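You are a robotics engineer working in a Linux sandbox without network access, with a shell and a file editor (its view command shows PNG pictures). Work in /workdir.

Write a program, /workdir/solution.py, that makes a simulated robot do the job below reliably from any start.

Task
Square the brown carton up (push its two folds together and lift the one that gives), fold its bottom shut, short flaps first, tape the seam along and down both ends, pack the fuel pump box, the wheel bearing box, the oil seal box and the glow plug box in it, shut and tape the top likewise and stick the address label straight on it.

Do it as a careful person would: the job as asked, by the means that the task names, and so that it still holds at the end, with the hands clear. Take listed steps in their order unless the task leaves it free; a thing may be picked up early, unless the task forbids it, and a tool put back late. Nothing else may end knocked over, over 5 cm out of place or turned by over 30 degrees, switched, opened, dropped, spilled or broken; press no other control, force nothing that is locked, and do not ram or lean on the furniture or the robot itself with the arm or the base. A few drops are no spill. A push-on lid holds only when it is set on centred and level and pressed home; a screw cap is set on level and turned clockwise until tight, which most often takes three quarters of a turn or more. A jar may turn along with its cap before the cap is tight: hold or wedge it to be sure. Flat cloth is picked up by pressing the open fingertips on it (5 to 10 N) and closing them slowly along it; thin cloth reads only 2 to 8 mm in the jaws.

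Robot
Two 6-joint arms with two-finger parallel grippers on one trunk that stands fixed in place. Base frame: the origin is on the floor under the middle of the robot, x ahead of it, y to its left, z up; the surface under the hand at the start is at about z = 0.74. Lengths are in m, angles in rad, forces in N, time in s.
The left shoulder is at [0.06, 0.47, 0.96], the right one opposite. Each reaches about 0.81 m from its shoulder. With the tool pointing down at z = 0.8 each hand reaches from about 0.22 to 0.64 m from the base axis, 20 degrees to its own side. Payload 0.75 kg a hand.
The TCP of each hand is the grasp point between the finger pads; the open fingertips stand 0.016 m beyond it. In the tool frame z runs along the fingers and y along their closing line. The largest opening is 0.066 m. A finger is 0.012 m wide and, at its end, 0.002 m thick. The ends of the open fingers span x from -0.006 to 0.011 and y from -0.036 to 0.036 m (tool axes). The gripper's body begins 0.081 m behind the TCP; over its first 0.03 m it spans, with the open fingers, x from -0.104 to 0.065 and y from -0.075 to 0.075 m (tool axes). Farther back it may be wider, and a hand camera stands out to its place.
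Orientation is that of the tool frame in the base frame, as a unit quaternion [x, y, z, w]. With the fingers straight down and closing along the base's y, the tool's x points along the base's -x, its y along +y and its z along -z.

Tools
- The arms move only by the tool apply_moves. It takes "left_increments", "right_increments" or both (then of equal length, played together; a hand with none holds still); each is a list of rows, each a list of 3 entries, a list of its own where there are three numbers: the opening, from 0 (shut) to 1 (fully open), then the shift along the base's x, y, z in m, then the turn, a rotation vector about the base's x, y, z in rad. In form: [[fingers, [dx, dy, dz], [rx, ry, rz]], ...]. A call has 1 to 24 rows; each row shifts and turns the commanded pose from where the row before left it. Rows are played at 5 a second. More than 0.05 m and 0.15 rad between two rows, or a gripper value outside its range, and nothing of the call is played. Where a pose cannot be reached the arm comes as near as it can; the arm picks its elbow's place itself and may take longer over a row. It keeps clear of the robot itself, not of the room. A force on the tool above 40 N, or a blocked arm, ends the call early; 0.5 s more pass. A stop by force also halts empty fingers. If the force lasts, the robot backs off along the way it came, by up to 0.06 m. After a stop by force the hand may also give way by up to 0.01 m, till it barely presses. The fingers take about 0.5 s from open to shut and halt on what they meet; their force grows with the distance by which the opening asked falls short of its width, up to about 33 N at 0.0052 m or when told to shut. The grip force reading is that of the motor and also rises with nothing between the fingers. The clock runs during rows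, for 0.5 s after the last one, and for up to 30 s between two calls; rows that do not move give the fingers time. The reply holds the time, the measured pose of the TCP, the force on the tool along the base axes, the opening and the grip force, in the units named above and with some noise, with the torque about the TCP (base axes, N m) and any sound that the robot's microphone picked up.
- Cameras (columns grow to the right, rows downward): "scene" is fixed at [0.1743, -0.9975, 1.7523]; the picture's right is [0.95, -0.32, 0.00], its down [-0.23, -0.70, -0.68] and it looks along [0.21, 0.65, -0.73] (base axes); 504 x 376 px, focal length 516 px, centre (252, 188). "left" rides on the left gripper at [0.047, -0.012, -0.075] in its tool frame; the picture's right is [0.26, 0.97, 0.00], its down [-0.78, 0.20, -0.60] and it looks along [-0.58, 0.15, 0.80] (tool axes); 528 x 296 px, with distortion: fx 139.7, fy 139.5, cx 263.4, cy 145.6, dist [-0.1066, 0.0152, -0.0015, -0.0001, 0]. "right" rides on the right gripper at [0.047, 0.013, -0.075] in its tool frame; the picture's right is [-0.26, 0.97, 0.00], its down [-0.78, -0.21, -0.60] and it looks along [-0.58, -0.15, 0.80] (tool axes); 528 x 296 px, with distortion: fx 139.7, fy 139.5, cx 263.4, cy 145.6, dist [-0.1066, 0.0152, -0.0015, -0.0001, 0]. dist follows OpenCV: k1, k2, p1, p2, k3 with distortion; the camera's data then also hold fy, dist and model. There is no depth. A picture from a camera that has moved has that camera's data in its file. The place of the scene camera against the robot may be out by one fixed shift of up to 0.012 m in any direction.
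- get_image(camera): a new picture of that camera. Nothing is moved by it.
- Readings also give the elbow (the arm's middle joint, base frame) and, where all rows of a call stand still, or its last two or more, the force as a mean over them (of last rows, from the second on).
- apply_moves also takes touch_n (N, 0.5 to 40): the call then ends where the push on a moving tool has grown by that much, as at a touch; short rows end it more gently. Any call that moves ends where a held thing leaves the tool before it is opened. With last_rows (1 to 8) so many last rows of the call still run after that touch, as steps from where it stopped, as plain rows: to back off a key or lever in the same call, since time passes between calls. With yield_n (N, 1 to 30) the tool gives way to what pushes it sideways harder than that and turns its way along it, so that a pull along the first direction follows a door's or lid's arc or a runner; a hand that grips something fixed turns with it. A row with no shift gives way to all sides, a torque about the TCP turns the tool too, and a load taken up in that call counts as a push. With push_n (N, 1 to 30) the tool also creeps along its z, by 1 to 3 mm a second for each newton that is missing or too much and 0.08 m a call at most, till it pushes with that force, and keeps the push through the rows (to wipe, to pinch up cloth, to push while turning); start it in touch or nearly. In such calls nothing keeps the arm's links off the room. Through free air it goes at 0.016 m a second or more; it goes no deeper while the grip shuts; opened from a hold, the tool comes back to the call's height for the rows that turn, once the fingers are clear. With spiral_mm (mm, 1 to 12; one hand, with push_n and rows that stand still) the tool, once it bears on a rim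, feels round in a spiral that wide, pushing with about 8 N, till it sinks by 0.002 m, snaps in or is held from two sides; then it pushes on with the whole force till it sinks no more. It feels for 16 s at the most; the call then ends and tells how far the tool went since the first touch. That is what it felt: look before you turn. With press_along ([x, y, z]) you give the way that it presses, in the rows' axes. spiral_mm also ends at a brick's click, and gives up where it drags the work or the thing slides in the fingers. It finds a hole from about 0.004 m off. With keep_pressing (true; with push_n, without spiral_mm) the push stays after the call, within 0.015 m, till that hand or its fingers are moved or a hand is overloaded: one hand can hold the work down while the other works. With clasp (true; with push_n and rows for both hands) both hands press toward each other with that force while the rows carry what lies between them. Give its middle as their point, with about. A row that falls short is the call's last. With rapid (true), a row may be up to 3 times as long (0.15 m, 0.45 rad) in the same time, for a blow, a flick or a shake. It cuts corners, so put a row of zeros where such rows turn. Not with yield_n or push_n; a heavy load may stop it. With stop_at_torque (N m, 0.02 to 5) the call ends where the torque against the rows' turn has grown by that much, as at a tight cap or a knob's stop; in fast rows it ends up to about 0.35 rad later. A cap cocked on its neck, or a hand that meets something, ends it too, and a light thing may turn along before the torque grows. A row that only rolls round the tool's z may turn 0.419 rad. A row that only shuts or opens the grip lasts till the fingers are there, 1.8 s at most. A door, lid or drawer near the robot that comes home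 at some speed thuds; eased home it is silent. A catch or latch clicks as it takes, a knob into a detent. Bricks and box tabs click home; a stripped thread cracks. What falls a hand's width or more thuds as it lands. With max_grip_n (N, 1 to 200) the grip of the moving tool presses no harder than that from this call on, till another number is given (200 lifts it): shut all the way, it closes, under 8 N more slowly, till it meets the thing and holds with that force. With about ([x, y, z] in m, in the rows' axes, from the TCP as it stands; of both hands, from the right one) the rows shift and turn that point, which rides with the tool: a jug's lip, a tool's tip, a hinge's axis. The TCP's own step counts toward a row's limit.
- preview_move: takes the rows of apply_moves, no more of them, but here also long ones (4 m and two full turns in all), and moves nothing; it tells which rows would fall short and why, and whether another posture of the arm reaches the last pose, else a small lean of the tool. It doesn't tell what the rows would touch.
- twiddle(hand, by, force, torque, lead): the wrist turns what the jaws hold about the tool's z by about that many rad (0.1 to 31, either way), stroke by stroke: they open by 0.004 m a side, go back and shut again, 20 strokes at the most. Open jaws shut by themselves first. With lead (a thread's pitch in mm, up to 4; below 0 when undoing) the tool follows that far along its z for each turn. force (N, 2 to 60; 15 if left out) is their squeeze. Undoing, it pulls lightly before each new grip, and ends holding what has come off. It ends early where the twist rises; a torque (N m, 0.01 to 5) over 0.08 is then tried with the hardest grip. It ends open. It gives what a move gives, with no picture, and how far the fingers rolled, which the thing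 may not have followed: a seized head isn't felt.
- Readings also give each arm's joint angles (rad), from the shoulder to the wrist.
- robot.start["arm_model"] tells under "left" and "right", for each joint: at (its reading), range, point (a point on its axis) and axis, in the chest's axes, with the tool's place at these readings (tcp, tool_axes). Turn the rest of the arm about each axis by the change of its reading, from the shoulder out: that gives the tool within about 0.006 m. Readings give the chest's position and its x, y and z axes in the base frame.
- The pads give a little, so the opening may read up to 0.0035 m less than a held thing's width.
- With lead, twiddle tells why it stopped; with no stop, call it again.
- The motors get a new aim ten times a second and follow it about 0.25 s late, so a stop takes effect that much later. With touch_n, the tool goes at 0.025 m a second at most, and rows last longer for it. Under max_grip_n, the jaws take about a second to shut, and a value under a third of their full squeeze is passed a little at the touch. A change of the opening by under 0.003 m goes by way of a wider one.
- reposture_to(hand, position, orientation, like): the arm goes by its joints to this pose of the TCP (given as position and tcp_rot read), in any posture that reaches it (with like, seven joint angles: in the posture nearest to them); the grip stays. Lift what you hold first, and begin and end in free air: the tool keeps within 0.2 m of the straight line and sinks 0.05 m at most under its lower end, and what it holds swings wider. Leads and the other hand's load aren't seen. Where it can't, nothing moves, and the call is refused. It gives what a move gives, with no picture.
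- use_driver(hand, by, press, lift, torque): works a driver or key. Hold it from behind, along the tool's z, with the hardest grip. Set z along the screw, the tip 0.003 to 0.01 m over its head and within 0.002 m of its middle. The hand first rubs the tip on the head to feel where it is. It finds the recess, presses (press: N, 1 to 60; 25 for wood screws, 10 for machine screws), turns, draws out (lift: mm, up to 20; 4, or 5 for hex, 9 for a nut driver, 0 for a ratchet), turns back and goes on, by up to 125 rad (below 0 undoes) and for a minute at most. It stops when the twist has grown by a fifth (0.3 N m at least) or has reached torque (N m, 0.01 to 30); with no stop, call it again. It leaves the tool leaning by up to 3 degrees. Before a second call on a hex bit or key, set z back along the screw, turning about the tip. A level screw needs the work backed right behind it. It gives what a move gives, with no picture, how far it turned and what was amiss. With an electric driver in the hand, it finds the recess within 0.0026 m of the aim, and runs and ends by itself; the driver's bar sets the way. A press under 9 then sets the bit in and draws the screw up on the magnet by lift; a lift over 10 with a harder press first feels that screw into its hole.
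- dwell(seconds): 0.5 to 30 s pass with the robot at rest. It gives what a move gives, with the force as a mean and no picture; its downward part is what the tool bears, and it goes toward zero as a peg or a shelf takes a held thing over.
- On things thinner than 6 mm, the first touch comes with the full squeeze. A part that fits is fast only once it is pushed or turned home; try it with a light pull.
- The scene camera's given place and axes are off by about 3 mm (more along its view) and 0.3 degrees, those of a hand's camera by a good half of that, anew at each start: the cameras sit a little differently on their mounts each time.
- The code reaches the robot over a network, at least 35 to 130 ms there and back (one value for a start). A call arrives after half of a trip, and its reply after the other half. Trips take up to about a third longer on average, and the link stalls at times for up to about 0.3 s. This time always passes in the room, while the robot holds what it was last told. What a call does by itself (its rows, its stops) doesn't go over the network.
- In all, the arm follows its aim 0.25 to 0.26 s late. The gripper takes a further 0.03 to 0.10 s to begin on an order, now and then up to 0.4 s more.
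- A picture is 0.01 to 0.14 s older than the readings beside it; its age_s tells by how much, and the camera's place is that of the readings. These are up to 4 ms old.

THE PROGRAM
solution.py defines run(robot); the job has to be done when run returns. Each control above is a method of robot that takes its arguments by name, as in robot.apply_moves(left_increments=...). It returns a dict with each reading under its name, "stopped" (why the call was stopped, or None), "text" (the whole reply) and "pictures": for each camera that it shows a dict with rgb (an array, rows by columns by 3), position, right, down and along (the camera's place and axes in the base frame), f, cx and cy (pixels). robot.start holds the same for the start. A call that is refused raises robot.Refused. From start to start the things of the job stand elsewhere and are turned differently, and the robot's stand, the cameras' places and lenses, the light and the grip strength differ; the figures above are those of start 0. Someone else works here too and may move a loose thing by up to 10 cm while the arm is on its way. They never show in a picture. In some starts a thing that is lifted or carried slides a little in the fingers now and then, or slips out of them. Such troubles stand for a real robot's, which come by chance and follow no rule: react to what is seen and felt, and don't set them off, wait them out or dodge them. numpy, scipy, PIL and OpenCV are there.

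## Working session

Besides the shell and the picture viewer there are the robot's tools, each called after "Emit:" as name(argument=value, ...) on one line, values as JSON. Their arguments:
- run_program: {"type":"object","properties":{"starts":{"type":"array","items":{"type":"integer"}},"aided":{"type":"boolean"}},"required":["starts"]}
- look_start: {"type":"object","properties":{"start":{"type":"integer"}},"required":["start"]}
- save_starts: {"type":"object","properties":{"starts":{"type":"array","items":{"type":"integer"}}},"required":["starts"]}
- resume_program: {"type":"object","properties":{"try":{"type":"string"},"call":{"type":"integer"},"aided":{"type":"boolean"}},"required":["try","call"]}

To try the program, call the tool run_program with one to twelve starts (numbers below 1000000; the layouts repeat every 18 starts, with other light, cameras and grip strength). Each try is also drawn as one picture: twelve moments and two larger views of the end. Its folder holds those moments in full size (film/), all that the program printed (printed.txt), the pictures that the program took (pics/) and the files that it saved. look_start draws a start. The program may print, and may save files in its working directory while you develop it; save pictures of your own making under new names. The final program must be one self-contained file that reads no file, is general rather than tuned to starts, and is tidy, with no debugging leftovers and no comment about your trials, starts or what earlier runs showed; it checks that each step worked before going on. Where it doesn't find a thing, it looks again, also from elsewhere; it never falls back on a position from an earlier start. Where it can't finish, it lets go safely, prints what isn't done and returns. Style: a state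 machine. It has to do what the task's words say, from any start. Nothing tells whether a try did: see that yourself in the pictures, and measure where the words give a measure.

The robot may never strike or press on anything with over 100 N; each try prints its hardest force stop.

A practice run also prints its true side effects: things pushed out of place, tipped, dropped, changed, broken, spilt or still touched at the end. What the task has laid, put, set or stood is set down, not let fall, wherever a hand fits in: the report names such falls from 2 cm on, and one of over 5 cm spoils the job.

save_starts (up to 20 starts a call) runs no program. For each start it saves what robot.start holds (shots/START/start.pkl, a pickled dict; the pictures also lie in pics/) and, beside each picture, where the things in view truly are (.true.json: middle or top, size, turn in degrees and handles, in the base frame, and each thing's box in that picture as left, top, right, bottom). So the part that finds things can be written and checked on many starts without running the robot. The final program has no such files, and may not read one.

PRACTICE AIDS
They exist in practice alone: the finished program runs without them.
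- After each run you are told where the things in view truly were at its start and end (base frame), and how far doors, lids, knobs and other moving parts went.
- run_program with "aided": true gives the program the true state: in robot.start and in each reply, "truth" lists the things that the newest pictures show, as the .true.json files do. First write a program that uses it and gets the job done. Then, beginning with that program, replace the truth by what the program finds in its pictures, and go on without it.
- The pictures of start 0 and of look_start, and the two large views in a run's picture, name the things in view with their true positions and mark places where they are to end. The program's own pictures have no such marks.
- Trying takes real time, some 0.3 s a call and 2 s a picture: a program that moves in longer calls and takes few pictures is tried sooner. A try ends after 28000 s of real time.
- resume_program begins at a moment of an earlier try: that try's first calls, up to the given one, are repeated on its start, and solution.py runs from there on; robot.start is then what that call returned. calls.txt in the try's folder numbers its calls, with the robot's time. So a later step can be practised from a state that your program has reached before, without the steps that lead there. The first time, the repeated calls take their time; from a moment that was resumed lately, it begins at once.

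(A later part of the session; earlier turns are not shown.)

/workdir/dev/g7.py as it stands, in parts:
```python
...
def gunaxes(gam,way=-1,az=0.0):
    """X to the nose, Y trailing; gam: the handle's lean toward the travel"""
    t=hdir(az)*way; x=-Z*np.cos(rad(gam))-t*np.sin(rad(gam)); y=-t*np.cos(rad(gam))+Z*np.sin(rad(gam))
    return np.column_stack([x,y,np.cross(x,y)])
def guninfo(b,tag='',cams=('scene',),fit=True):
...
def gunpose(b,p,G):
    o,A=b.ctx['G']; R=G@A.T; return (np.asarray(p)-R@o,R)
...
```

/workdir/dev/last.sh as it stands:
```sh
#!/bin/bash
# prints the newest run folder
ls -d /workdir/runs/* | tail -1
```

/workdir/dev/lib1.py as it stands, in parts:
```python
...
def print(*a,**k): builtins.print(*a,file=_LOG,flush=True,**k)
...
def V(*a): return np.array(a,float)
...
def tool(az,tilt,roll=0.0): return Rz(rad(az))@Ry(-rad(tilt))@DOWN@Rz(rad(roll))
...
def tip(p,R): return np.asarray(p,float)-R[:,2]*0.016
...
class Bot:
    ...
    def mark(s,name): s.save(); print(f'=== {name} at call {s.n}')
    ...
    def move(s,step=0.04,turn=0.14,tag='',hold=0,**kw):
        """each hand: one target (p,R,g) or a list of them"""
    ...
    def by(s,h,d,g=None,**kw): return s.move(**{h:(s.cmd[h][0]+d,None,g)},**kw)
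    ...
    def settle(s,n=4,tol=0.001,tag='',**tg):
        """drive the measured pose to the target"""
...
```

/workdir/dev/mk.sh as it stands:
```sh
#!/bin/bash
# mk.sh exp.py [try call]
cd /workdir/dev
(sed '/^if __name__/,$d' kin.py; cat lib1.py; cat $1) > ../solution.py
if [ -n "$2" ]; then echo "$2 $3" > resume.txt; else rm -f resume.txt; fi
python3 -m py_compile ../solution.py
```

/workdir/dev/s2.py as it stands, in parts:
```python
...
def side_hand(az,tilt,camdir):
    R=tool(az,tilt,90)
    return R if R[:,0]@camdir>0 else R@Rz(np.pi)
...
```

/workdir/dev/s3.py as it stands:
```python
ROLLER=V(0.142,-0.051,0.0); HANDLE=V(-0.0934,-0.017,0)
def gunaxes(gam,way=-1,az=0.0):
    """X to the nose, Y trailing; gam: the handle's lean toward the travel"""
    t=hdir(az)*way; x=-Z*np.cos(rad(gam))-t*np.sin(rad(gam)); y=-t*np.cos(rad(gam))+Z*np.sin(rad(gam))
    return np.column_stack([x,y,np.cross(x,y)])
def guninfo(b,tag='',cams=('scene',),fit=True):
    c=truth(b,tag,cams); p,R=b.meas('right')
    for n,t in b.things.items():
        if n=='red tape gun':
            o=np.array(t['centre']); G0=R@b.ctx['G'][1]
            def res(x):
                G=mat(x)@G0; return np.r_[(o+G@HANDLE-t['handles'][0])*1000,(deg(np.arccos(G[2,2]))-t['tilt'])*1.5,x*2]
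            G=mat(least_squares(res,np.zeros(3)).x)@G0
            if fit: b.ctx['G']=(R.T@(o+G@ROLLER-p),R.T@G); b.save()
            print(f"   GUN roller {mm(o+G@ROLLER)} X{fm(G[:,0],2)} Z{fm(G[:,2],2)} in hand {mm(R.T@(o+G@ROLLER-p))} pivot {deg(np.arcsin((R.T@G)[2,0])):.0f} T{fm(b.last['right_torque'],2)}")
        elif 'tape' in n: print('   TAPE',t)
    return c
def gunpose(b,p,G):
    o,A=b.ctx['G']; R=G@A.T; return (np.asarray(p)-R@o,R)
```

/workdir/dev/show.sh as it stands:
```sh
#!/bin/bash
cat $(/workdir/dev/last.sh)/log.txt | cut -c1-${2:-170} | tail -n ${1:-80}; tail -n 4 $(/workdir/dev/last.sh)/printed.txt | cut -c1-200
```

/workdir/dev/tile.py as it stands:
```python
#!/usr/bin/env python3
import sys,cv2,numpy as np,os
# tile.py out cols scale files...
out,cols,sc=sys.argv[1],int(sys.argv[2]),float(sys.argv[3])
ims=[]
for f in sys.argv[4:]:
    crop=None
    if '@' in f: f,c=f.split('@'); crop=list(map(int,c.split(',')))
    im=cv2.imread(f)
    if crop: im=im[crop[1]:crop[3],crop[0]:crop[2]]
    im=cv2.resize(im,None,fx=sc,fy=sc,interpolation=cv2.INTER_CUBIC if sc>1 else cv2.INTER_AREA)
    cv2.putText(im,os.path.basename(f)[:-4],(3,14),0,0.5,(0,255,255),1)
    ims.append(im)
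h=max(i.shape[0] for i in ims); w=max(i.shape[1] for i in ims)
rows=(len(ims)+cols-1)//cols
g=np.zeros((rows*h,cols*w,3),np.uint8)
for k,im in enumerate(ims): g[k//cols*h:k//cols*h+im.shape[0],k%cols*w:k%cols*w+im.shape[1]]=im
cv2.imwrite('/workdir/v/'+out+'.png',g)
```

```bash
cd /workdir/dev; cat s2.py s3.py > g7.py; cat >> g7.py <<'E'
def run(robot):
    b=Bot(robot); y=-0.138
    def to(x,z,gam,**k): b.move(right=gunpose(b,V(x,y,z),gunaxes(gam)),**k)
    guninfo(b,'start',('left',))
    R=side_hand(-80,62,X); P=lambda z: tip(V(0.33,-0.072,z),R)
    b.move(left=[(P(0.98)+Y*0.03,R),(P(0.97),R)],step=0.02,turn=0.1); b.settle(left=(P(0.955),R),n=1)
    b.by('left',-Z*0.055,step=0.008); guninfo(b,'brace',('left','scene'))
    b.by('left',X*0.09,step=0.006); c=guninfo(b,'dragged',('left','scene')); b.mark('dragged')
    xw=c.o[0]-0.1135; y=c.o[1]-0.002
    for x,z in ((0.01,0.928),(-0.02,0.925),(-0.022,0.905),(-0.012,0.885),(-0.008,0.865)):
        to(xw+x,z,30,step=0.006); guninfo(b,str(x),('left',),fit=False)
    b.mark('down')
    for g in (20,10,0):
        to(xw-0.02,0.865,g,step=0.006,turn=0.05); guninfo(b,str(g),('left',),fit=False)
    to(xw-0.06,0.87,10,step=0.01); guninfo(b,'off',('left','scene'),fit=False)
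E
./mk.sh g7.py 044_start1 243; rm -f ../v/a.png
```

```text
(no output)
```

Emit:
resume_program(try="044_start1", call=243, aided=true)

```text
start 1: the program ran to its end; ended at 372 s after 28 calls; force stops 0; side effects: sp carton front bottom is still touched; sp gun is still touched; picture: runs/047_start1/film.png
truly, at the start (base frame, m): brown carton middle [0.425, -0.127, 0.742], turned -90.0 degrees; fuel pump box middle [0.378, 0.225, 0.76], turned -78.0 degrees; brown carton inside top [0.38, -0.127, 0.818], turned -90.0 degrees; wheel bearing box middle [0.574, 0.017, 0.752], turned 171.0 degrees; oil seal box middle [0.428, 0.103, 0.756], turned -112.0 degrees; glow plug box middle [0.301, 0.192, 0.754], turned -104.0 degrees; address label middle [0.56, 0.133, 0.815], turned -90.0 degrees; brown carton back wall middle [0.425, -0.277, 0.751], turned to 178.0 degrees (shut 90.0, open 0.0); brown carton back top flap middle [0.514, -0.277, 0.751], turned to 0.0 degrees (shut 90.0, open 0.0); brown carton back bottom flap middle [0.336, -0.277, 0.751], turned to 0.0 degrees (shut 90.0, open 0.0); brown carton front top flap middle [0.514, -0.127, 0.742], turned to 0.0 degrees (shut 90.0, open 0.0); brown carton left wall middle [0.425, -0.092, 0.748], turned to 2.0 degrees (shut 90.0, open 0.0); brown carton left top flap middle [0.51, -0.092, 0.748], turned to 0.0 degrees (shut 90.0, open 0.0); brown carton front bottom flap middle [0.336, -0.127, 0.742], turned to 0.0 degrees (shut 90.0, open 0.0); brown carton left bottom flap middle [0.34, -0.092, 0.748], turned to 0.0 degrees (shut 90.0, open 0.0); red tape gun middle [0.464, -0.543, 0.769], turned 10.0 degrees
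truly, at the end (base frame, m): brown carton middle [0.348, -0.052, 0.866], turned -178.0 degrees; fuel pump box middle [0.378, 0.225, 0.76], turned -78.0 degrees; wheel bearing box middle [0.574, 0.02, 0.752], turned 173.0 degrees; oil seal box middle [0.428, 0.103, 0.756], turned -112.0 degrees; glow plug box middle [0.301, 0.192, 0.754], turned -104.0 degrees; address label middle [0.56, 0.133, 0.815], turned -90.0 degrees; brown carton front bottom flap middle [0.349, -0.09, 0.917], turned to 90.3 degrees (shut 90.0, open 0.0); brown carton left bottom flap middle [0.423, -0.126, 0.913], turned to 90.0 degrees (shut 90.0, open 0.0); red tape gun middle [0.189, -0.139, 1.002], turned -32.0 degrees; brown carton back bottom flap middle [0.349, -0.168, 0.917], turned to 90.3 degrees (shut 90.0, open 0.0); brown carton left wall middle [0.461, -0.125, 0.866], turned to 88.9 degrees (shut 90.0, open 0.0); brown carton front top flap middle [0.348, -0.053, 0.778], turned to 1.1 degrees (shut 90.0, open 0.0); brown carton left top flap middle [0.461, -0.125, 0.781], turned to -0.9 degrees (shut 90.0, open 0.0); brown carton right top flap middle [0.238, -0.132, 0.782], turned to 0.7 degrees (shut 90.0, open 0.0); label feeder middle [0.586, 0.133, 0.777], turned -90.0 degrees; leaflet middle [0.799, -0.202, 0.873], turned -90.0 degrees
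truly, parts that move: brown carton back wall turns from 90 (shut) to 0 (open) degrees: 178 at the start, 178 to 178 on the way, 178 at the end; brown carton back top flap turns from 90 (shut) to 0 (open) degrees: 0 at the start, 0 to 0 on the way, 0 at the end; brown carton back bottom flap turns from 90 (shut) to 0 (open) degrees: 0 at the start, 0 to 90.3 on the way, 90.3 at the end; brown carton front top flap turns from 90 (shut) to 0 (open) degrees: 0 at the start, -2.2 to 1.2 on the way, 1.1 at the end; brown carton left wall turns from 90 (shut) to 0 (open) degrees: 2 at the start, 2 to 88.9 on the way, 88.9 at the end; brown carton left top flap turns from 90 (shut) to 0 (open) degrees: 0 at the start, -0.9 to 0 on the way, -0.9 at the end; brown carton front bottom flap turns from 90 (shut) to 0 (open) degrees: 0 at the start, 0 to 90.3 on the way, 90.3 at the end; brown carton left bottom flap turns from 90 (shut) to 0 (open) degrees: 0 at the start, 0 to 90 on the way, 90 at the end
```

```bash
cd /workdir/dev; ./show.sh; d=$(./last.sh); python3 tile.py a 4 0.75 $(ls $d/pics/*left.png)
```

```text
   TRUTH start #244 o(341,-130,866) u(-1.00,-0.01,-0.00) az-179 w(-0.00,-0.00,1.00) th=88.9 bb=90 bt=9 fb=90 lb=90 lt=-1 rb=90 [8 1]
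   GUN roller (335,-142,930) X(0.55,-0.00,-0.83) Z(0.00,-1.00,0.00) in hand (-150,-17,126) pivot 40 T(-0.06,-0.54,0.05)
 #245 l (328,-53,968) e(0,5,-10) r(1,1,-0) F(-0,2,1) w0.0 
 #246 l settled 0 off(1,1,1) r(1,0,0) F(-2,3,2)
 #247 l (331,-64,932) e(3,-1,14) r(-1,-0,0) F(1,1,12) w0.0 
   TRUTH brace #249 o(341,-133,866) u(-1.00,-0.02,-0.00) az-179 w(-0.00,-0.00,1.00) th=88.9 bb=90 bt=9 fb=90 ft=-2 lb=90 lt=-1 rb=90 [8 1]
   GUN roller (333,-144,929) X(0.54,-0.01,-0.84) Z(-0.02,-1.00,0.00) in hand (-152,-18,125) pivot 40 T(-0.14,-0.51,-0.09)
 #250 l (393,-79,935) e(-25,-16,17) r(-1,-0,-3) F(-6,0,13) w0.0 
   TRUTH dragged #252 o(342,-133,866) u(-1.00,-0.01,0.00) az-179 w(0.00,-0.00,1.00) th=88.9 bb=90 bt=9 fb=90 ft=-2 lb=90 lt=-1 rb=90 [9 1]
   GUN roller (329,-143,929) X(0.54,-0.01,-0.84) Z(-0.02,-1.00,0.00) in hand (-151,-19,125) pivot 40 T(0.09,-0.46,0.14)
=== dragged at call 252
      NOTE heard: rip, rip, rip
 #253 r (174,-135,1112) e(3,0,-0) r(-1,-1,0) F(2,1,3) w21.6 
   TRUTH 0.01 #254 o(342,-132,866) u(-1.00,-0.01,0.00) az-179 w(0.00,-0.00,1.00) th=88.9 bb=90 bt=9 fb=90 ft=-1 lb=90 lt=-1 rb=90 [8 1]
   GUN roller (245,-134,930) X(0.52,0.01,-0.85) Z(0.02,-1.00,-0.00) in hand (-148,-18,126) pivot 41 T(0.10,-0.42,0.04)
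   PATH  right 0.01 (1.45,-0.59,2.23,-0.37,0.59,3.04)
 #255 r (141,-135,1098) e(0,-0,-11) r(-2,1,-1) F(1,2,-2) w21.6 
   TRUTH -0.02 #256 o(342,-132,866) u(-1.00,-0.01,0.00) az-179 w(0.00,-0.00,1.00) th=88.9 bb=90 bt=9 fb=90 ft=-1 lb=90 lt=-1 rb=90 [8 1]
   GUN roller (199,-139,911) X(0.46,-0.02,-0.89) Z(-0.01,-1.00,0.02) in hand (-148,-25,126) pivot 40 T(0.08,0.23,0.01)
   PATH  right -0.06 (1.46,-0.58,2.29,-0.43,0.53,3.12)
 #257 r (138,-137,1080) e(-0,-2,-10) r(-2,1,-0) F(-0,1,-2) w21.6 
   TRUTH -0.022 #258 o(342,-132,866) u(-1.00,-0.01,0.00) az-179 w(0.00,-0.00,1.00) th=88.9 bb=90 bt=9 fb=90 ft=-1 lb=90 lt=-1 rb=90 [8 1]
   GUN roller (197,-140,893) X(0.46,-0.01,-0.89) Z(0.01,-1.00,0.02) in hand (-147,-24,126) pivot 41 T(-0.10,0.18,0.02)
   PATH  right -0.02 (1.41,-0.57,2.34,-0.41,0.44,3.08)
 #259 r (146,-137,1061) e(-3,-2,-9) r(-1,1,-0) F(-0,-0,-2) w21.6 
   TRUTH -0.012 #260 o(342,-132,866) u(-1.00,-0.01,0.00) az-179 w(0.00,-0.00,1.00) th=88.9 bb=90 bt=9 fb=90 ft=-1 lb=90 lt=-1 rb=90 [8 1]
   GUN roller (204,-140,874) X(0.46,-0.01,-0.89) Z(0.01,-1.00,0.02) in hand (-148,-25,125) pivot 40 T(-0.06,0.23,-0.07)
   PATH  right -0.05 (1.39,-0.54,2.40,-0.44,0.36,3.11)
 #261 r (147,-136,1045) e(-5,-1,-5) r(-1,1,0) F(-2,-0,-0) w21.6 
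   TRUTH -0.008 #262 o(343,-131,866) u(-1.00,-0.02,0.00) az-179 w(0.00,0.00,1.00) th=88.9 bb=90 bt=9 fb=90 lb=90 lt=-1 rb=90 [8 1]
   GUN roller (202,-135,857) X(0.45,0.01,-0.89) Z(0.02,-1.00,0.00) in hand (-147,-28,126) pivot 41 T(-0.15,0.35,-0.07)
=== down at call 262
 #263 r (164,-137,1048) e(-9,-2,-11) r(-1,1,1) F(-3,0,-1) w21.6 
   TRUTH 20 #264 o(349,-129,866) u(-1.00,-0.03,0.00) az-178 w(0.00,0.00,1.00) th=88.9 bb=90 bt=9 fb=90 ft=1 lb=90 lt=-1 rb=90 [8 1]
   GUN roller (188,-140,852) X(0.28,-0.01,-0.96) Z(0.03,-1.00,0.02) in hand (-150,-27,124) pivot 40 T(0.10,0.22,-0.02)
 #265 r (191,-132,1060) e(-16,4,-2) r(0,2,2) F(-8,-1,5) w21.6 
   TRUTH 10 #266 o(349,-129,866) u(-1.00,-0.03,0.00) az-178 w(0.00,0.00,1.00) th=88.9 bb=90 bt=9 fb=90 ft=1 lb=90 lt=-1 rb=90 [8 1]
   GUN roller (174,-140,863) X(0.09,-0.03,-1.00) Z(0.05,-1.00,0.03) in hand (-156,-30,118) pivot 38 T(-0.10,0.63,-0.10)
 #267 r (223,-127,1068) e(-19,8,9) r(2,2,1) F(-9,-2,14) w22.4 
   TRUTH 0 #268 o(349,-129,866) u(-1.00,-0.03,0.00) az-178 w(0.00,-0.00,1.00) th=88.9 bb=90 bt=9 fb=90 ft=1 lb=90 lt=-1 rb=90 [8 0]
   GUN roller (165,-128,878) X(-0.13,-0.02,-0.99) Z(-0.09,-0.99,0.04) in hand (-153,-38,119) pivot 37 T(0.00,0.73,0.00)
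      NOTE heard: snap
 #269 r (167,-135,1052) e(-1,-0,-14) r(-2,1,-0) F(1,2,-4) w22.0 
   TRUTH off #271 o(349,-129,866) u(-1.00,-0.03,0.00) az-178 w(0.00,-0.00,1.00) th=88.9 bb=90 bt=9 fb=90 ft=1 lb=90 lt=-1 rb=90 [8 0]
   GUN roller (150,-146,856) X(0.08,-0.05,-0.99) Z(-0.01,-1.00,0.05) in hand (-153,-31,120) pivot 39 T(-0.03,0.15,0.07)
```

View /workdir/v/a.png

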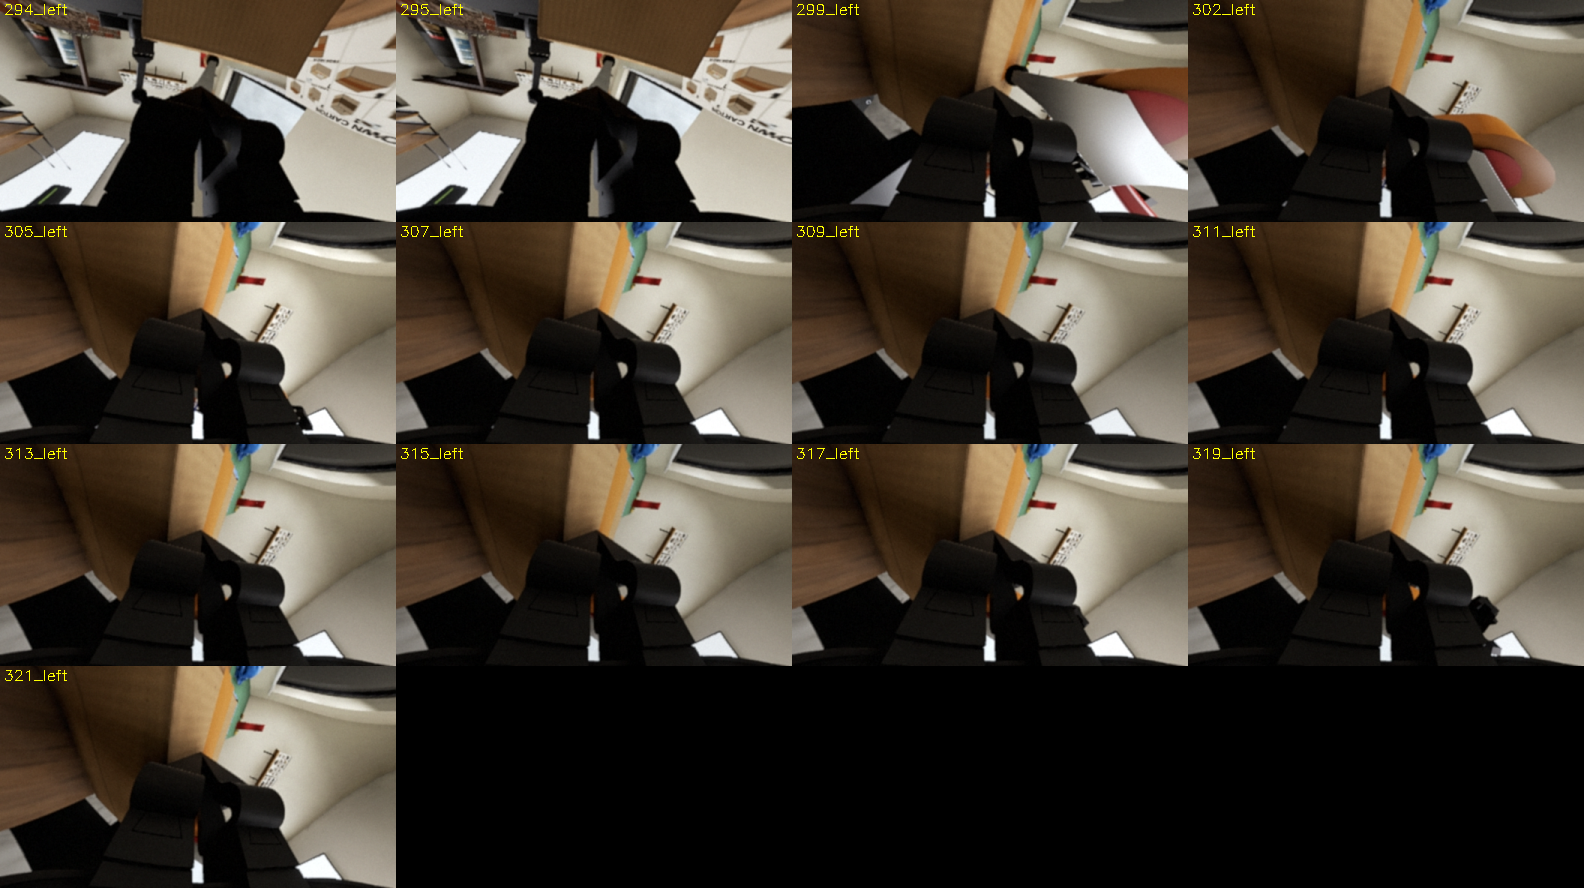

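```bash
cd /workdir/dev; d=$(./last.sh); ls $d/film; python3 -c "
import cv2,glob
for f in sorted(glob.glob('$d/film/*'))[-1:]+['$d/film.png']: print(cv2.imread(f).shape)"; python3 tile.py a 1 4 $d/pics/32*scene.png@200,0,440,240; python3 tile.py b 1 1 $d/film.png
```

```text
00_343s.png
01_343s.png
02_350s.png
03_350s.png
04_350s.png
05_354s.png
06_354s.png
07_372s.png
08_372s.png
09_372s.png
10_372s.png
11_372s.png
(400, 640, 3)
(1000, 1280, 3)[ WARN:0@0.006] global loadsave.cpp:275 findDecoder imread_('/workdir/runs/047_start1/pics/32*scene.png'): can't open/read file: check file path/integrity
Traceback (most recent call last):
  File "/workdir/dev/tile.py", line 10, in <module>
    if crop: im=im[crop[1]:crop[3],crop[0]:crop[2]]
                ~~^^^^^^^^^^^^^^^^^^^^^^^^^^^^^^^^^
TypeError: 'NoneType' object is not subscriptable
```

View /workdir/v/b.png

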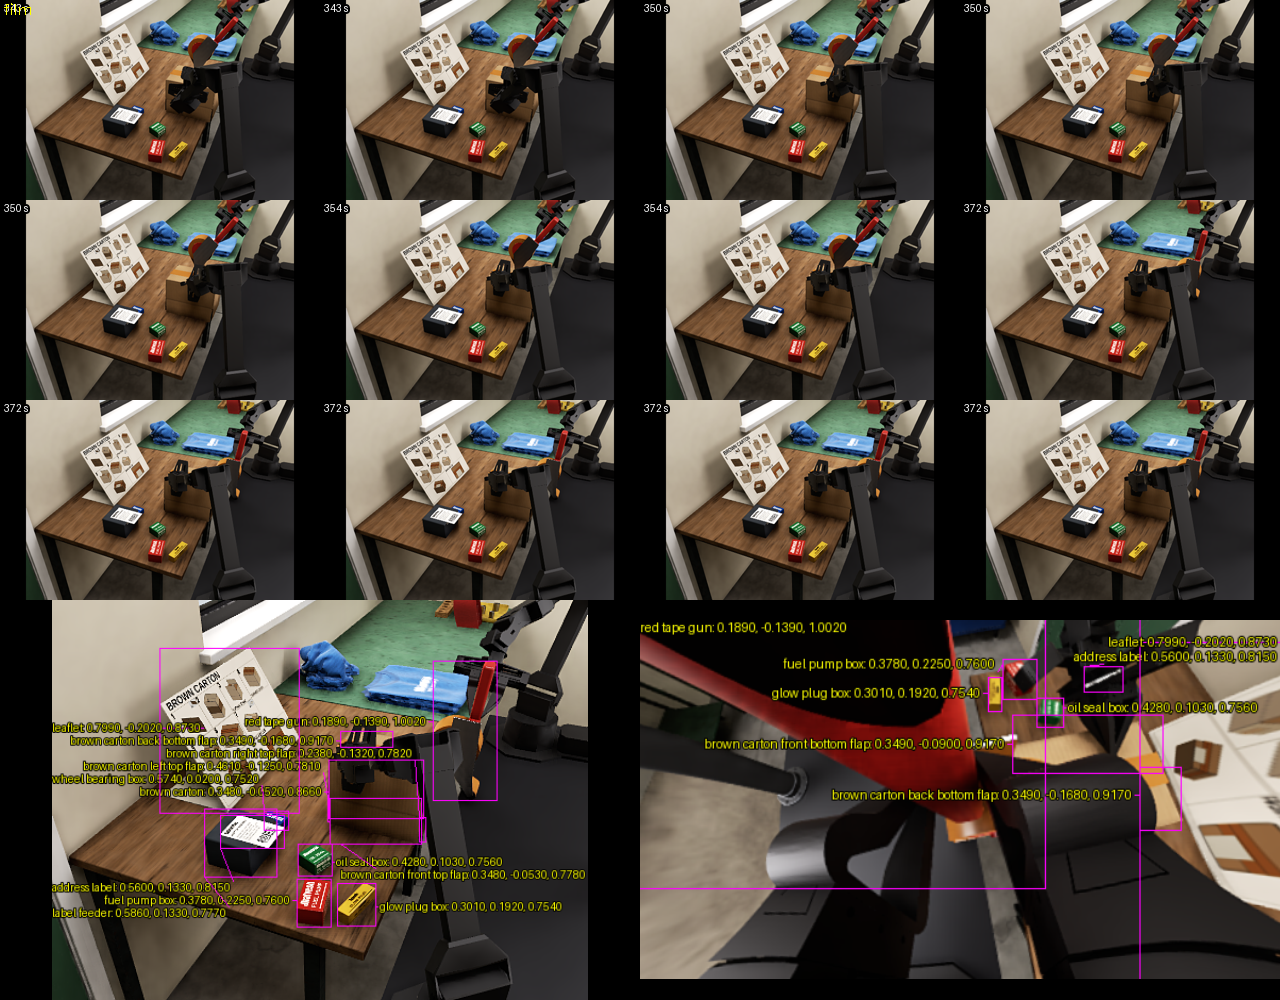

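View /workdir/v/a.png

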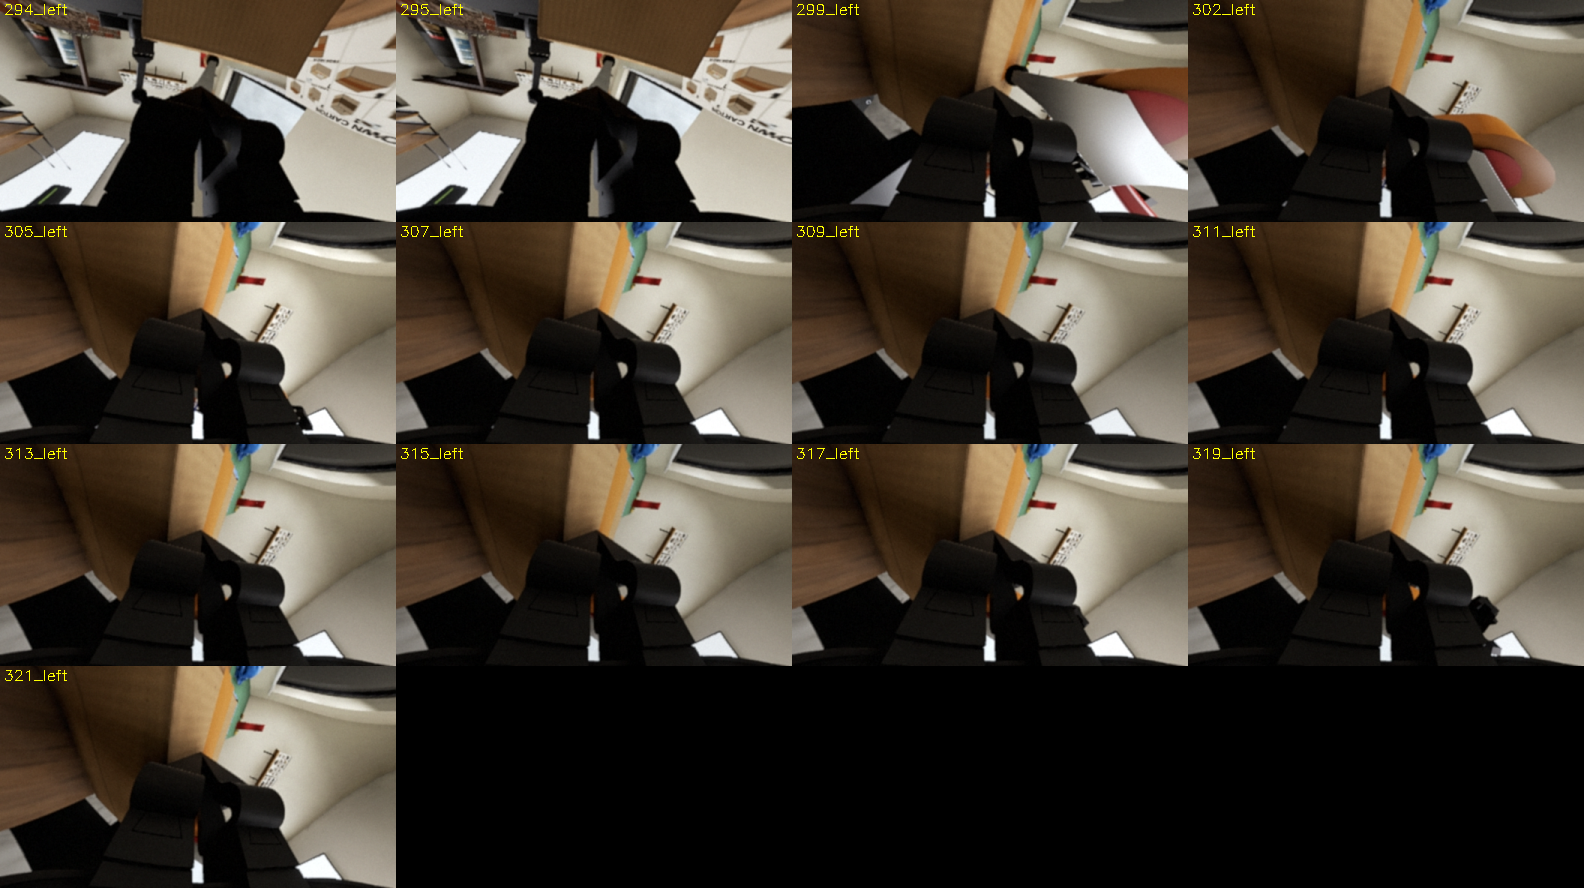

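```bash
cd /workdir/dev; cat s2.py s3.py > g7.py; cat >> g7.py <<'E'
def run(robot):
    b=Bot(robot); y=-0.138
    def to(x,z,gam,**k): b.move(right=gunpose(b,V(x,y,z),gunaxes(gam)),**k)
    b.move(left=[(b.cmd['left'][0]+Z*0.07,),(V(0.33,0.02,0.98),tool(-85,85,0)),(V(0.19,-0.03,0.95),tool(-90,88,0))],step=0.02,turn=0.1); guninfo(b,'left off',('scene','left'))
    to(0.19,1.05,10,step=0.02)
    b.move(left=[(V(0.15,-0.07,0.96),tool(-70,80,0))],step=0.02,turn=0.1); guninfo(b,'left off',('scene','left'))
E
./mk.sh g7.py 047_start1 271; rm -f ../v/a.png
```

```text
(no output)
```

Emit:
resume_program(try="047_start1", call=271, aided=true)

```text
start 1: the program ran to its end; ended at 383 s after 8 calls; force stops 0; side effects: sp gun is still touched; picture: runs/048_start1/film.png
truly, at the start (base frame, m): brown carton middle [0.425, -0.127, 0.742], turned -90.0 degrees; fuel pump box middle [0.378, 0.225, 0.76], turned -78.0 degrees; brown carton inside top [0.38, -0.127, 0.818], turned -90.0 degrees; wheel bearing box middle [0.574, 0.017, 0.752], turned 171.0 degrees; oil seal box middle [0.428, 0.103, 0.756], turned -112.0 degrees; glow plug box middle [0.301, 0.192, 0.754], turned -104.0 degrees; address label middle [0.56, 0.133, 0.815], turned -90.0 degrees; brown carton back wall middle [0.425, -0.277, 0.751], turned to 178.0 degrees (shut 90.0, open 0.0); brown carton back top flap middle [0.514, -0.277, 0.751], turned to 0.0 degrees (shut 90.0, open 0.0); brown carton back bottom flap middle [0.336, -0.277, 0.751], turned to 0.0 degrees (shut 90.0, open 0.0); brown carton front top flap middle [0.514, -0.127, 0.742], turned to 0.0 degrees (shut 90.0, open 0.0); brown carton left wall middle [0.425, -0.092, 0.748], turned to 2.0 degrees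 (shut 90.0, open 0.0); brown carton left top flap middle [0.51, -0.092, 0.748], turned to 0.0 degrees (shut 90.0, open 0.0); brown carton front bottom flap middle [0.336, -0.127, 0.742], turned to 0.0 degrees (shut 90.0, open 0.0); brown carton left bottom flap middle [0.34, -0.092, 0.748], turned to 0.0 degrees (shut 90.0, open 0.0); red tape gun middle [0.464, -0.543, 0.769], turned 10.0 degrees
truly, at the end (base frame, m): brown carton middle [0.35, -0.046, 0.866], turned -178.0 degrees; fuel pump box middle [0.378, 0.225, 0.76], turned -78.0 degrees; brown carton inside top [0.352, -0.122, 0.911], turned -178.0 degrees; wheel bearing box middle [0.574, 0.02, 0.752], turned 173.0 degrees; oil seal box middle [0.428, 0.103, 0.756], turned -112.0 degrees; glow plug box middle [0.301, 0.192, 0.754], turned -104.0 degrees; address label middle [0.56, 0.133, 0.815], turned -90.0 degrees; red tape gun middle [0.214, -0.138, 1.184], turned -13.0 degrees; brown carton right wall middle [0.239, -0.126, 0.866], turned to 88.9 degrees (shut 90.0, open 0.0); brown carton right bottom flap middle [0.277, -0.126, 0.913], turned to 90.0 degrees (shut 90.0, open 0.0); brown carton right top flap middle [0.24, -0.126, 0.782], turned to 0.7 degrees (shut 90.0, open 0.0); brown carton front bottom flap middle [0.351, -0.084, 0.917], turned to 90.3 degrees (shut 90.0, open 0.0); brown carton back bottom flap middle [0.351, -0.161, 0.917], turned to 90.3 degrees (shut 90.0, open 0.0); brown carton front top flap middle [0.35, -0.047, 0.778], turned to 1.9 degrees (shut 90.0, open 0.0); brown carton left top flap middle [0.463, -0.119, 0.782], turned to -0.9 degrees (shut 90.0, open 0.0)
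truly, parts that move: brown carton back wall turns from 90 (shut) to 0 (open) degrees: 178 at the start, 178 to 178 on the way, 178 at the end; brown carton back top flap turns from 90 (shut) to 0 (open) degrees: 0 at the start, 0 to 0 on the way, 0 at the end; brown carton back bottom flap turns from 90 (shut) to 0 (open) degrees: 0 at the start, 0 to 90.3 on the way, 90.3 at the end; brown carton front top flap turns from 90 (shut) to 0 (open) degrees: 0 at the start, -2.2 to 1.9 on the way, 1.9 at the end; brown carton left wall turns from 90 (shut) to 0 (open) degrees: 2 at the start, 2 to 88.9 on the way, 88.9 at the end; brown carton left top flap turns from 90 (shut) to 0 (open) degrees: 0 at the start, -0.9 to 0 on the way, -0.9 at the end; brown carton front bottom flap turns from 90 (shut) to 0 (open) degrees: 0 at the start, 0 to 90.3 on the way, 90.3 at the end; brown carton left bottom flap turns from 90 (shut) to 0 (open) degrees: 0 at the start, 0 to 0 on the way, 0 at the end
```

```bash
cd /workdir/dev; ./show.sh; d=$(./last.sh); python3 tile.py a 2 2 $(ls $d/pics/*left.png | tail -2 | sed 's/$/@100,0,430,200/') $(ls $d/pics/*scene.png | tail -2| sed 's/$/@200,0,500,200/')
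```

```text
 #273 l (189,-28,945) e(-1,2,-5) r(1,0,0) F(-0,0,2) w0.0 
   TRUTH left off #275 o(351,-123,867) u(-1.00,-0.03,-0.00) az-178 w(-0.00,0.00,1.00) th=88.9 bb=90 bt=9 fb=90 ft=2 lb=90 lt=-1 rb=90 [8 1]
   GUN roller (153,-148,856) X(0.10,-0.05,-0.99) Z(0.03,-1.00,0.05) in hand (-153,-29,120) pivot 39 T(-0.04,0.14,0.05)
 #276 r (187,-136,1232) e(-2,1,-15) r(-2,1,1) F(-1,-2,-6) w21.6 
 #277 l (150,-63,941) e(-0,7,-19) r(2,0,-0) F(-0,0,-0) w0.0 
   TRUTH left off #279 o(351,-123,867) u(-1.00,-0.03,-0.00) az-178 w(-0.00,0.00,1.00) th=88.9 bb=90 bt=9 fb=90 ft=2 lb=90 lt=-1 rb=90 [8 1]
   GUN roller (185,-143,1036) X(0.15,-0.03,-0.99) Z(0.00,-1.00,0.03) in hand (-152,-29,120) pivot 39 T(0.08,0.11,0.06)
```

View /workdir/v/a.png

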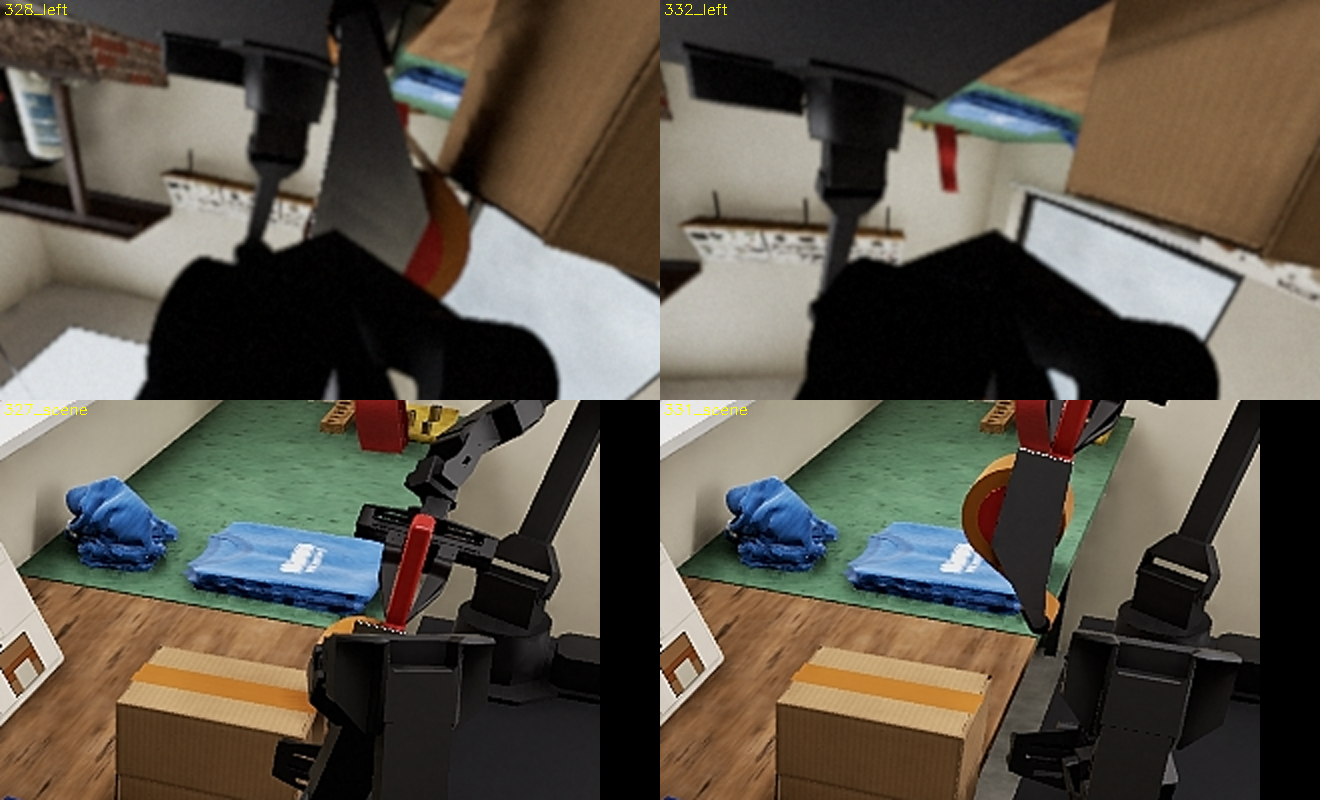

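```bash
cd /workdir/dev; cat s2.py s3.py > g7.py; cat >> g7.py <<'E'
def run(robot):
    b=Bot(robot); y=-0.138
    def to(x,z,gam,**k): b.move(right=gunpose(b,V(x,y,z),gunaxes(gam)),**k)
    guninfo(b,'start',('scene',))
    for z in (1.0,1.02,1.04,1.06,1.08,1.11,1.14):
        to(0.335,z,30,step=0.01); guninfo(b,str(z),('scene',),fit=False)
E
./mk.sh g7.py 044_start1 243; rm -f ../v/a.png
```

```text
(no output)
```

Emit:
resume_program(try="044_start1", call=243, aided=true)

```text
start 1: the program ran to its end; ended at 353 s after 15 calls; force stops 0; side effects: sp gun is still touched; picture: runs/049_start1/film.png
truly, at the start (base frame, m): brown carton middle [0.425, -0.127, 0.742], turned -90.0 degrees; fuel pump box middle [0.378, 0.225, 0.76], turned -78.0 degrees; brown carton inside top [0.38, -0.127, 0.818], turned -90.0 degrees; wheel bearing box middle [0.574, 0.017, 0.752], turned 171.0 degrees; oil seal box middle [0.428, 0.103, 0.756], turned -112.0 degrees; glow plug box middle [0.301, 0.192, 0.754], turned -104.0 degrees; address label middle [0.56, 0.133, 0.815], turned -90.0 degrees; brown carton back wall middle [0.425, -0.277, 0.751], turned to 178.0 degrees (shut 90.0, open 0.0); brown carton back top flap middle [0.514, -0.277, 0.751], turned to 0.0 degrees (shut 90.0, open 0.0); brown carton back bottom flap middle [0.336, -0.277, 0.751], turned to 0.0 degrees (shut 90.0, open 0.0); brown carton front top flap middle [0.514, -0.127, 0.742], turned to 0.0 degrees (shut 90.0, open 0.0); brown carton left wall middle [0.425, -0.092, 0.748], turned to 2.0 degrees (shut 90.0, open 0.0); brown carton left top flap middle [0.51, -0.092, 0.748], turned to 0.0 degrees (shut 90.0, open 0.0); brown carton front bottom flap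 middle [0.336, -0.127, 0.742], turned to 0.0 degrees (shut 90.0, open 0.0); brown carton left bottom flap middle [0.34, -0.092, 0.748], turned to 0.0 degrees (shut 90.0, open 0.0); red tape gun middle [0.464, -0.543, 0.769], turned 10.0 degrees
truly, at the end (base frame, m): brown carton middle [0.342, -0.053, 0.866], turned -179.0 degrees; fuel pump box middle [0.378, 0.225, 0.76], turned -78.0 degrees; brown carton inside top [0.343, -0.129, 0.911], turned -179.0 degrees; wheel bearing box middle [0.574, 0.02, 0.752], turned 173.0 degrees; oil seal box middle [0.428, 0.103, 0.756], turned -112.0 degrees; glow plug box middle [0.301, 0.192, 0.754], turned -104.0 degrees; address label middle [0.56, 0.133, 0.815], turned -90.0 degrees; red tape gun middle [0.309, -0.138, 1.271], turned -3.0 degrees; brown carton front bottom flap middle [0.342, -0.091, 0.917], turned to 90.2 degrees (shut 90.0, open 0.0); brown carton back bottom flap middle [0.34, -0.168, 0.917], turned to 90.3 degrees (shut 90.0, open 0.0); brown carton right wall middle [0.229, -0.131, 0.866], turned to 88.9 degrees (shut 90.0, open 0.0); brown carton front top flap middle [0.342, -0.053, 0.778], turned to 0.4 degrees (shut 90.0, open 0.0); brown carton left wall middle [0.453, -0.128, 0.866], turned to 88.9 degrees (shut 90.0, open 0.0); brown carton right top flap middle [0.23, -0.131, 0.782], turned to 0.7 degrees (shut 90.0, open 0.0); brown carton left top flap middle [0.454, -0.128, 0.782], turned to -0.9 degrees (shut 90.0, open 0.0); label feeder middle [0.586, 0.133, 0.777], turned -90.0 degrees
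truly, parts that move: brown carton back wall turns from 90 (shut) to 0 (open) degrees: 178 at the start, 178 to 178 on the way, 178 at the end; brown carton back top flap turns from 90 (shut) to 0 (open) degrees: 0 at the start, 0 to 0 on the way, 0 at the end; brown carton back bottom flap turns from 90 (shut) to 0 (open) degrees: 0 at the start, 0 to 90.3 on the way, 90.3 at the end; brown carton front top flap turns from 90 (shut) to 0 (open) degrees: 0 at the start, 0 to 0.4 on the way, 0.4 at the end; brown carton left wall turns from 90 (shut) to 0 (open) degrees: 2 at the start, 2 to 88.9 on the way, 88.9 at the end; brown carton left top flap turns from 90 (shut) to 0 (open) degrees: 0 at the start, -0.9 to 0 on the way, -0.9 at the end; brown carton front bottom flap turns from 90 (shut) to 0 (open) degrees: 0 at the start, 0 to 90.2 on the way, 90.2 at the end; brown carton left bottom flap turns from 90 (shut) to 0 (open) degrees: 0 at the start, 0 to 0 on the way, 0 at the end
```

```bash
cd /workdir/dev; ./show.sh; d=$(./last.sh); python3 tile.py a 4 1.5 $(ls $d/pics/*scene.png | tail -8| sed 's/$/@240,0,440,200/')
```

```text
   TRUTH start #244 o(341,-130,866) u(-1.00,-0.01,-0.00) az-179 w(-0.00,-0.00,1.00) th=88.9 bb=90 bt=9 fb=90 lb=90 lt=-1 rb=90 [8 1]
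   GUN roller (335,-142,930) X(0.55,-0.00,-0.83) Z(0.00,-1.00,0.00) in hand (-150,-17,126) pivot 40 T(-0.06,-0.54,0.05)
 #245 r (264,-138,1167) e(-3,-1,-18) r(-2,2,0) F(-2,-2,-6) w21.6 
   TRUTH 1.0 #246 o(341,-130,866) u(-1.00,-0.01,-0.00) az-179 w(-0.00,0.00,1.00) th=88.9 bb=90 bt=9 fb=90 lb=90 lt=-1 rb=90 [8 1]
   GUN roller (321,-145,978) X(0.45,-0.03,-0.89) Z(0.01,-1.00,0.03) in hand (-151,-23,126) pivot 40 T(0.06,0.20,-0.01)
 #247 r (264,-138,1188) e(-3,0,-16) r(-2,2,1) F(-1,-2,-6) w21.6 
   TRUTH 1.02 #248 o(341,-130,866) u(-1.00,-0.01,-0.00) az-179 w(-0.00,0.00,1.00) th=88.9 bb=90 bt=9 fb=90 lb=90 lt=-1 rb=90 [8 1]
   GUN roller (322,-142,999) X(0.45,-0.02,-0.89) Z(-0.01,-1.00,0.02) in hand (-150,-22,127) pivot 40 T(0.05,0.20,0.01)
      NOTE heard: snap
 #249 r (265,-137,1209) e(-2,1,-16) r(-2,2,1) F(-2,-1,-6) w21.6 
   TRUTH 1.04 #250 o(341,-130,866) u(-1.00,-0.01,-0.00) az-179 w(-0.00,0.00,1.00) th=88.9 bb=90 bt=9 fb=90 lb=90 lt=-1 rb=90 [8 1]
   GUN roller (323,-141,1019) X(0.45,-0.01,-0.89) Z(0.01,-1.00,0.02) in hand (-150,-23,128) pivot 41 T(0.04,0.20,0.02)
 #251 r (266,-137,1228) e(-1,1,-17) r(-2,2,1) F(-1,-1,-7) w21.6 
   TRUTH 1.06 #252 o(341,-130,866) u(-1.00,-0.01,-0.00) az-179 w(-0.00,0.00,1.00) th=88.9 bb=90 bt=9 fb=90 lb=90 lt=-1 rb=90 [8 1]
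   GUN roller (324,-141,1039) X(0.45,-0.01,-0.89) Z(0.01,-1.00,0.02) in hand (-149,-22,128) pivot 41 T(0.05,0.16,0.01)
 #253 r (266,-136,1249) e(-1,1,-16) r(-2,2,1) F(-0,-2,-6) w21.6 
   TRUTH 1.08 #254 o(341,-130,866) u(-1.00,-0.01,-0.00) az-179 w(-0.00,0.00,1.00) th=88.9 bb=90 bt=9 fb=90 lb=90 lt=-1 rb=90 [8 1]
   GUN roller (322,-141,1059) X(0.43,-0.02,-0.90) Z(-0.01,-1.00,0.02) in hand (-150,-25,127) pivot 40 T(0.09,0.20,0.01)
 #255 r (268,-136,1279) e(1,2,-16) r(-2,2,0) F(-3,-1,-6) w21.6 
   TRUTH 1.11 #256 o(341,-130,866) u(-1.00,-0.01,-0.00) az-179 w(-0.00,0.00,1.00) th=88.9 bb=90 bt=9 fb=90 lb=90 lt=-1 rb=90 [8 1]
   GUN roller (326,-141,1090) X(0.45,-0.02,-0.89) Z(-0.01,-1.00,0.02) in hand (-150,-22,127) pivot 41 T(0.06,0.19,0.00)
 #257 r (269,-135,1310) e(2,3,-14) r(-2,2,-0) F(-1,-3,-8) w21.6 
   TRUTH 1.14 #258 o(341,-130,866) u(-1.00,-0.01,-0.00) az-179 w(-0.00,0.00,1.00) th=88.9 bb=90 bt=9 fb=90 lb=90 lt=-1 rb=90 [8 1]
   GUN roller (325,-140,1121) X(0.43,-0.02,-0.90) Z(-0.01,-1.00,0.02) in hand (-149,-24,127) pivot 41 T(0.07,0.21,0.03)
```

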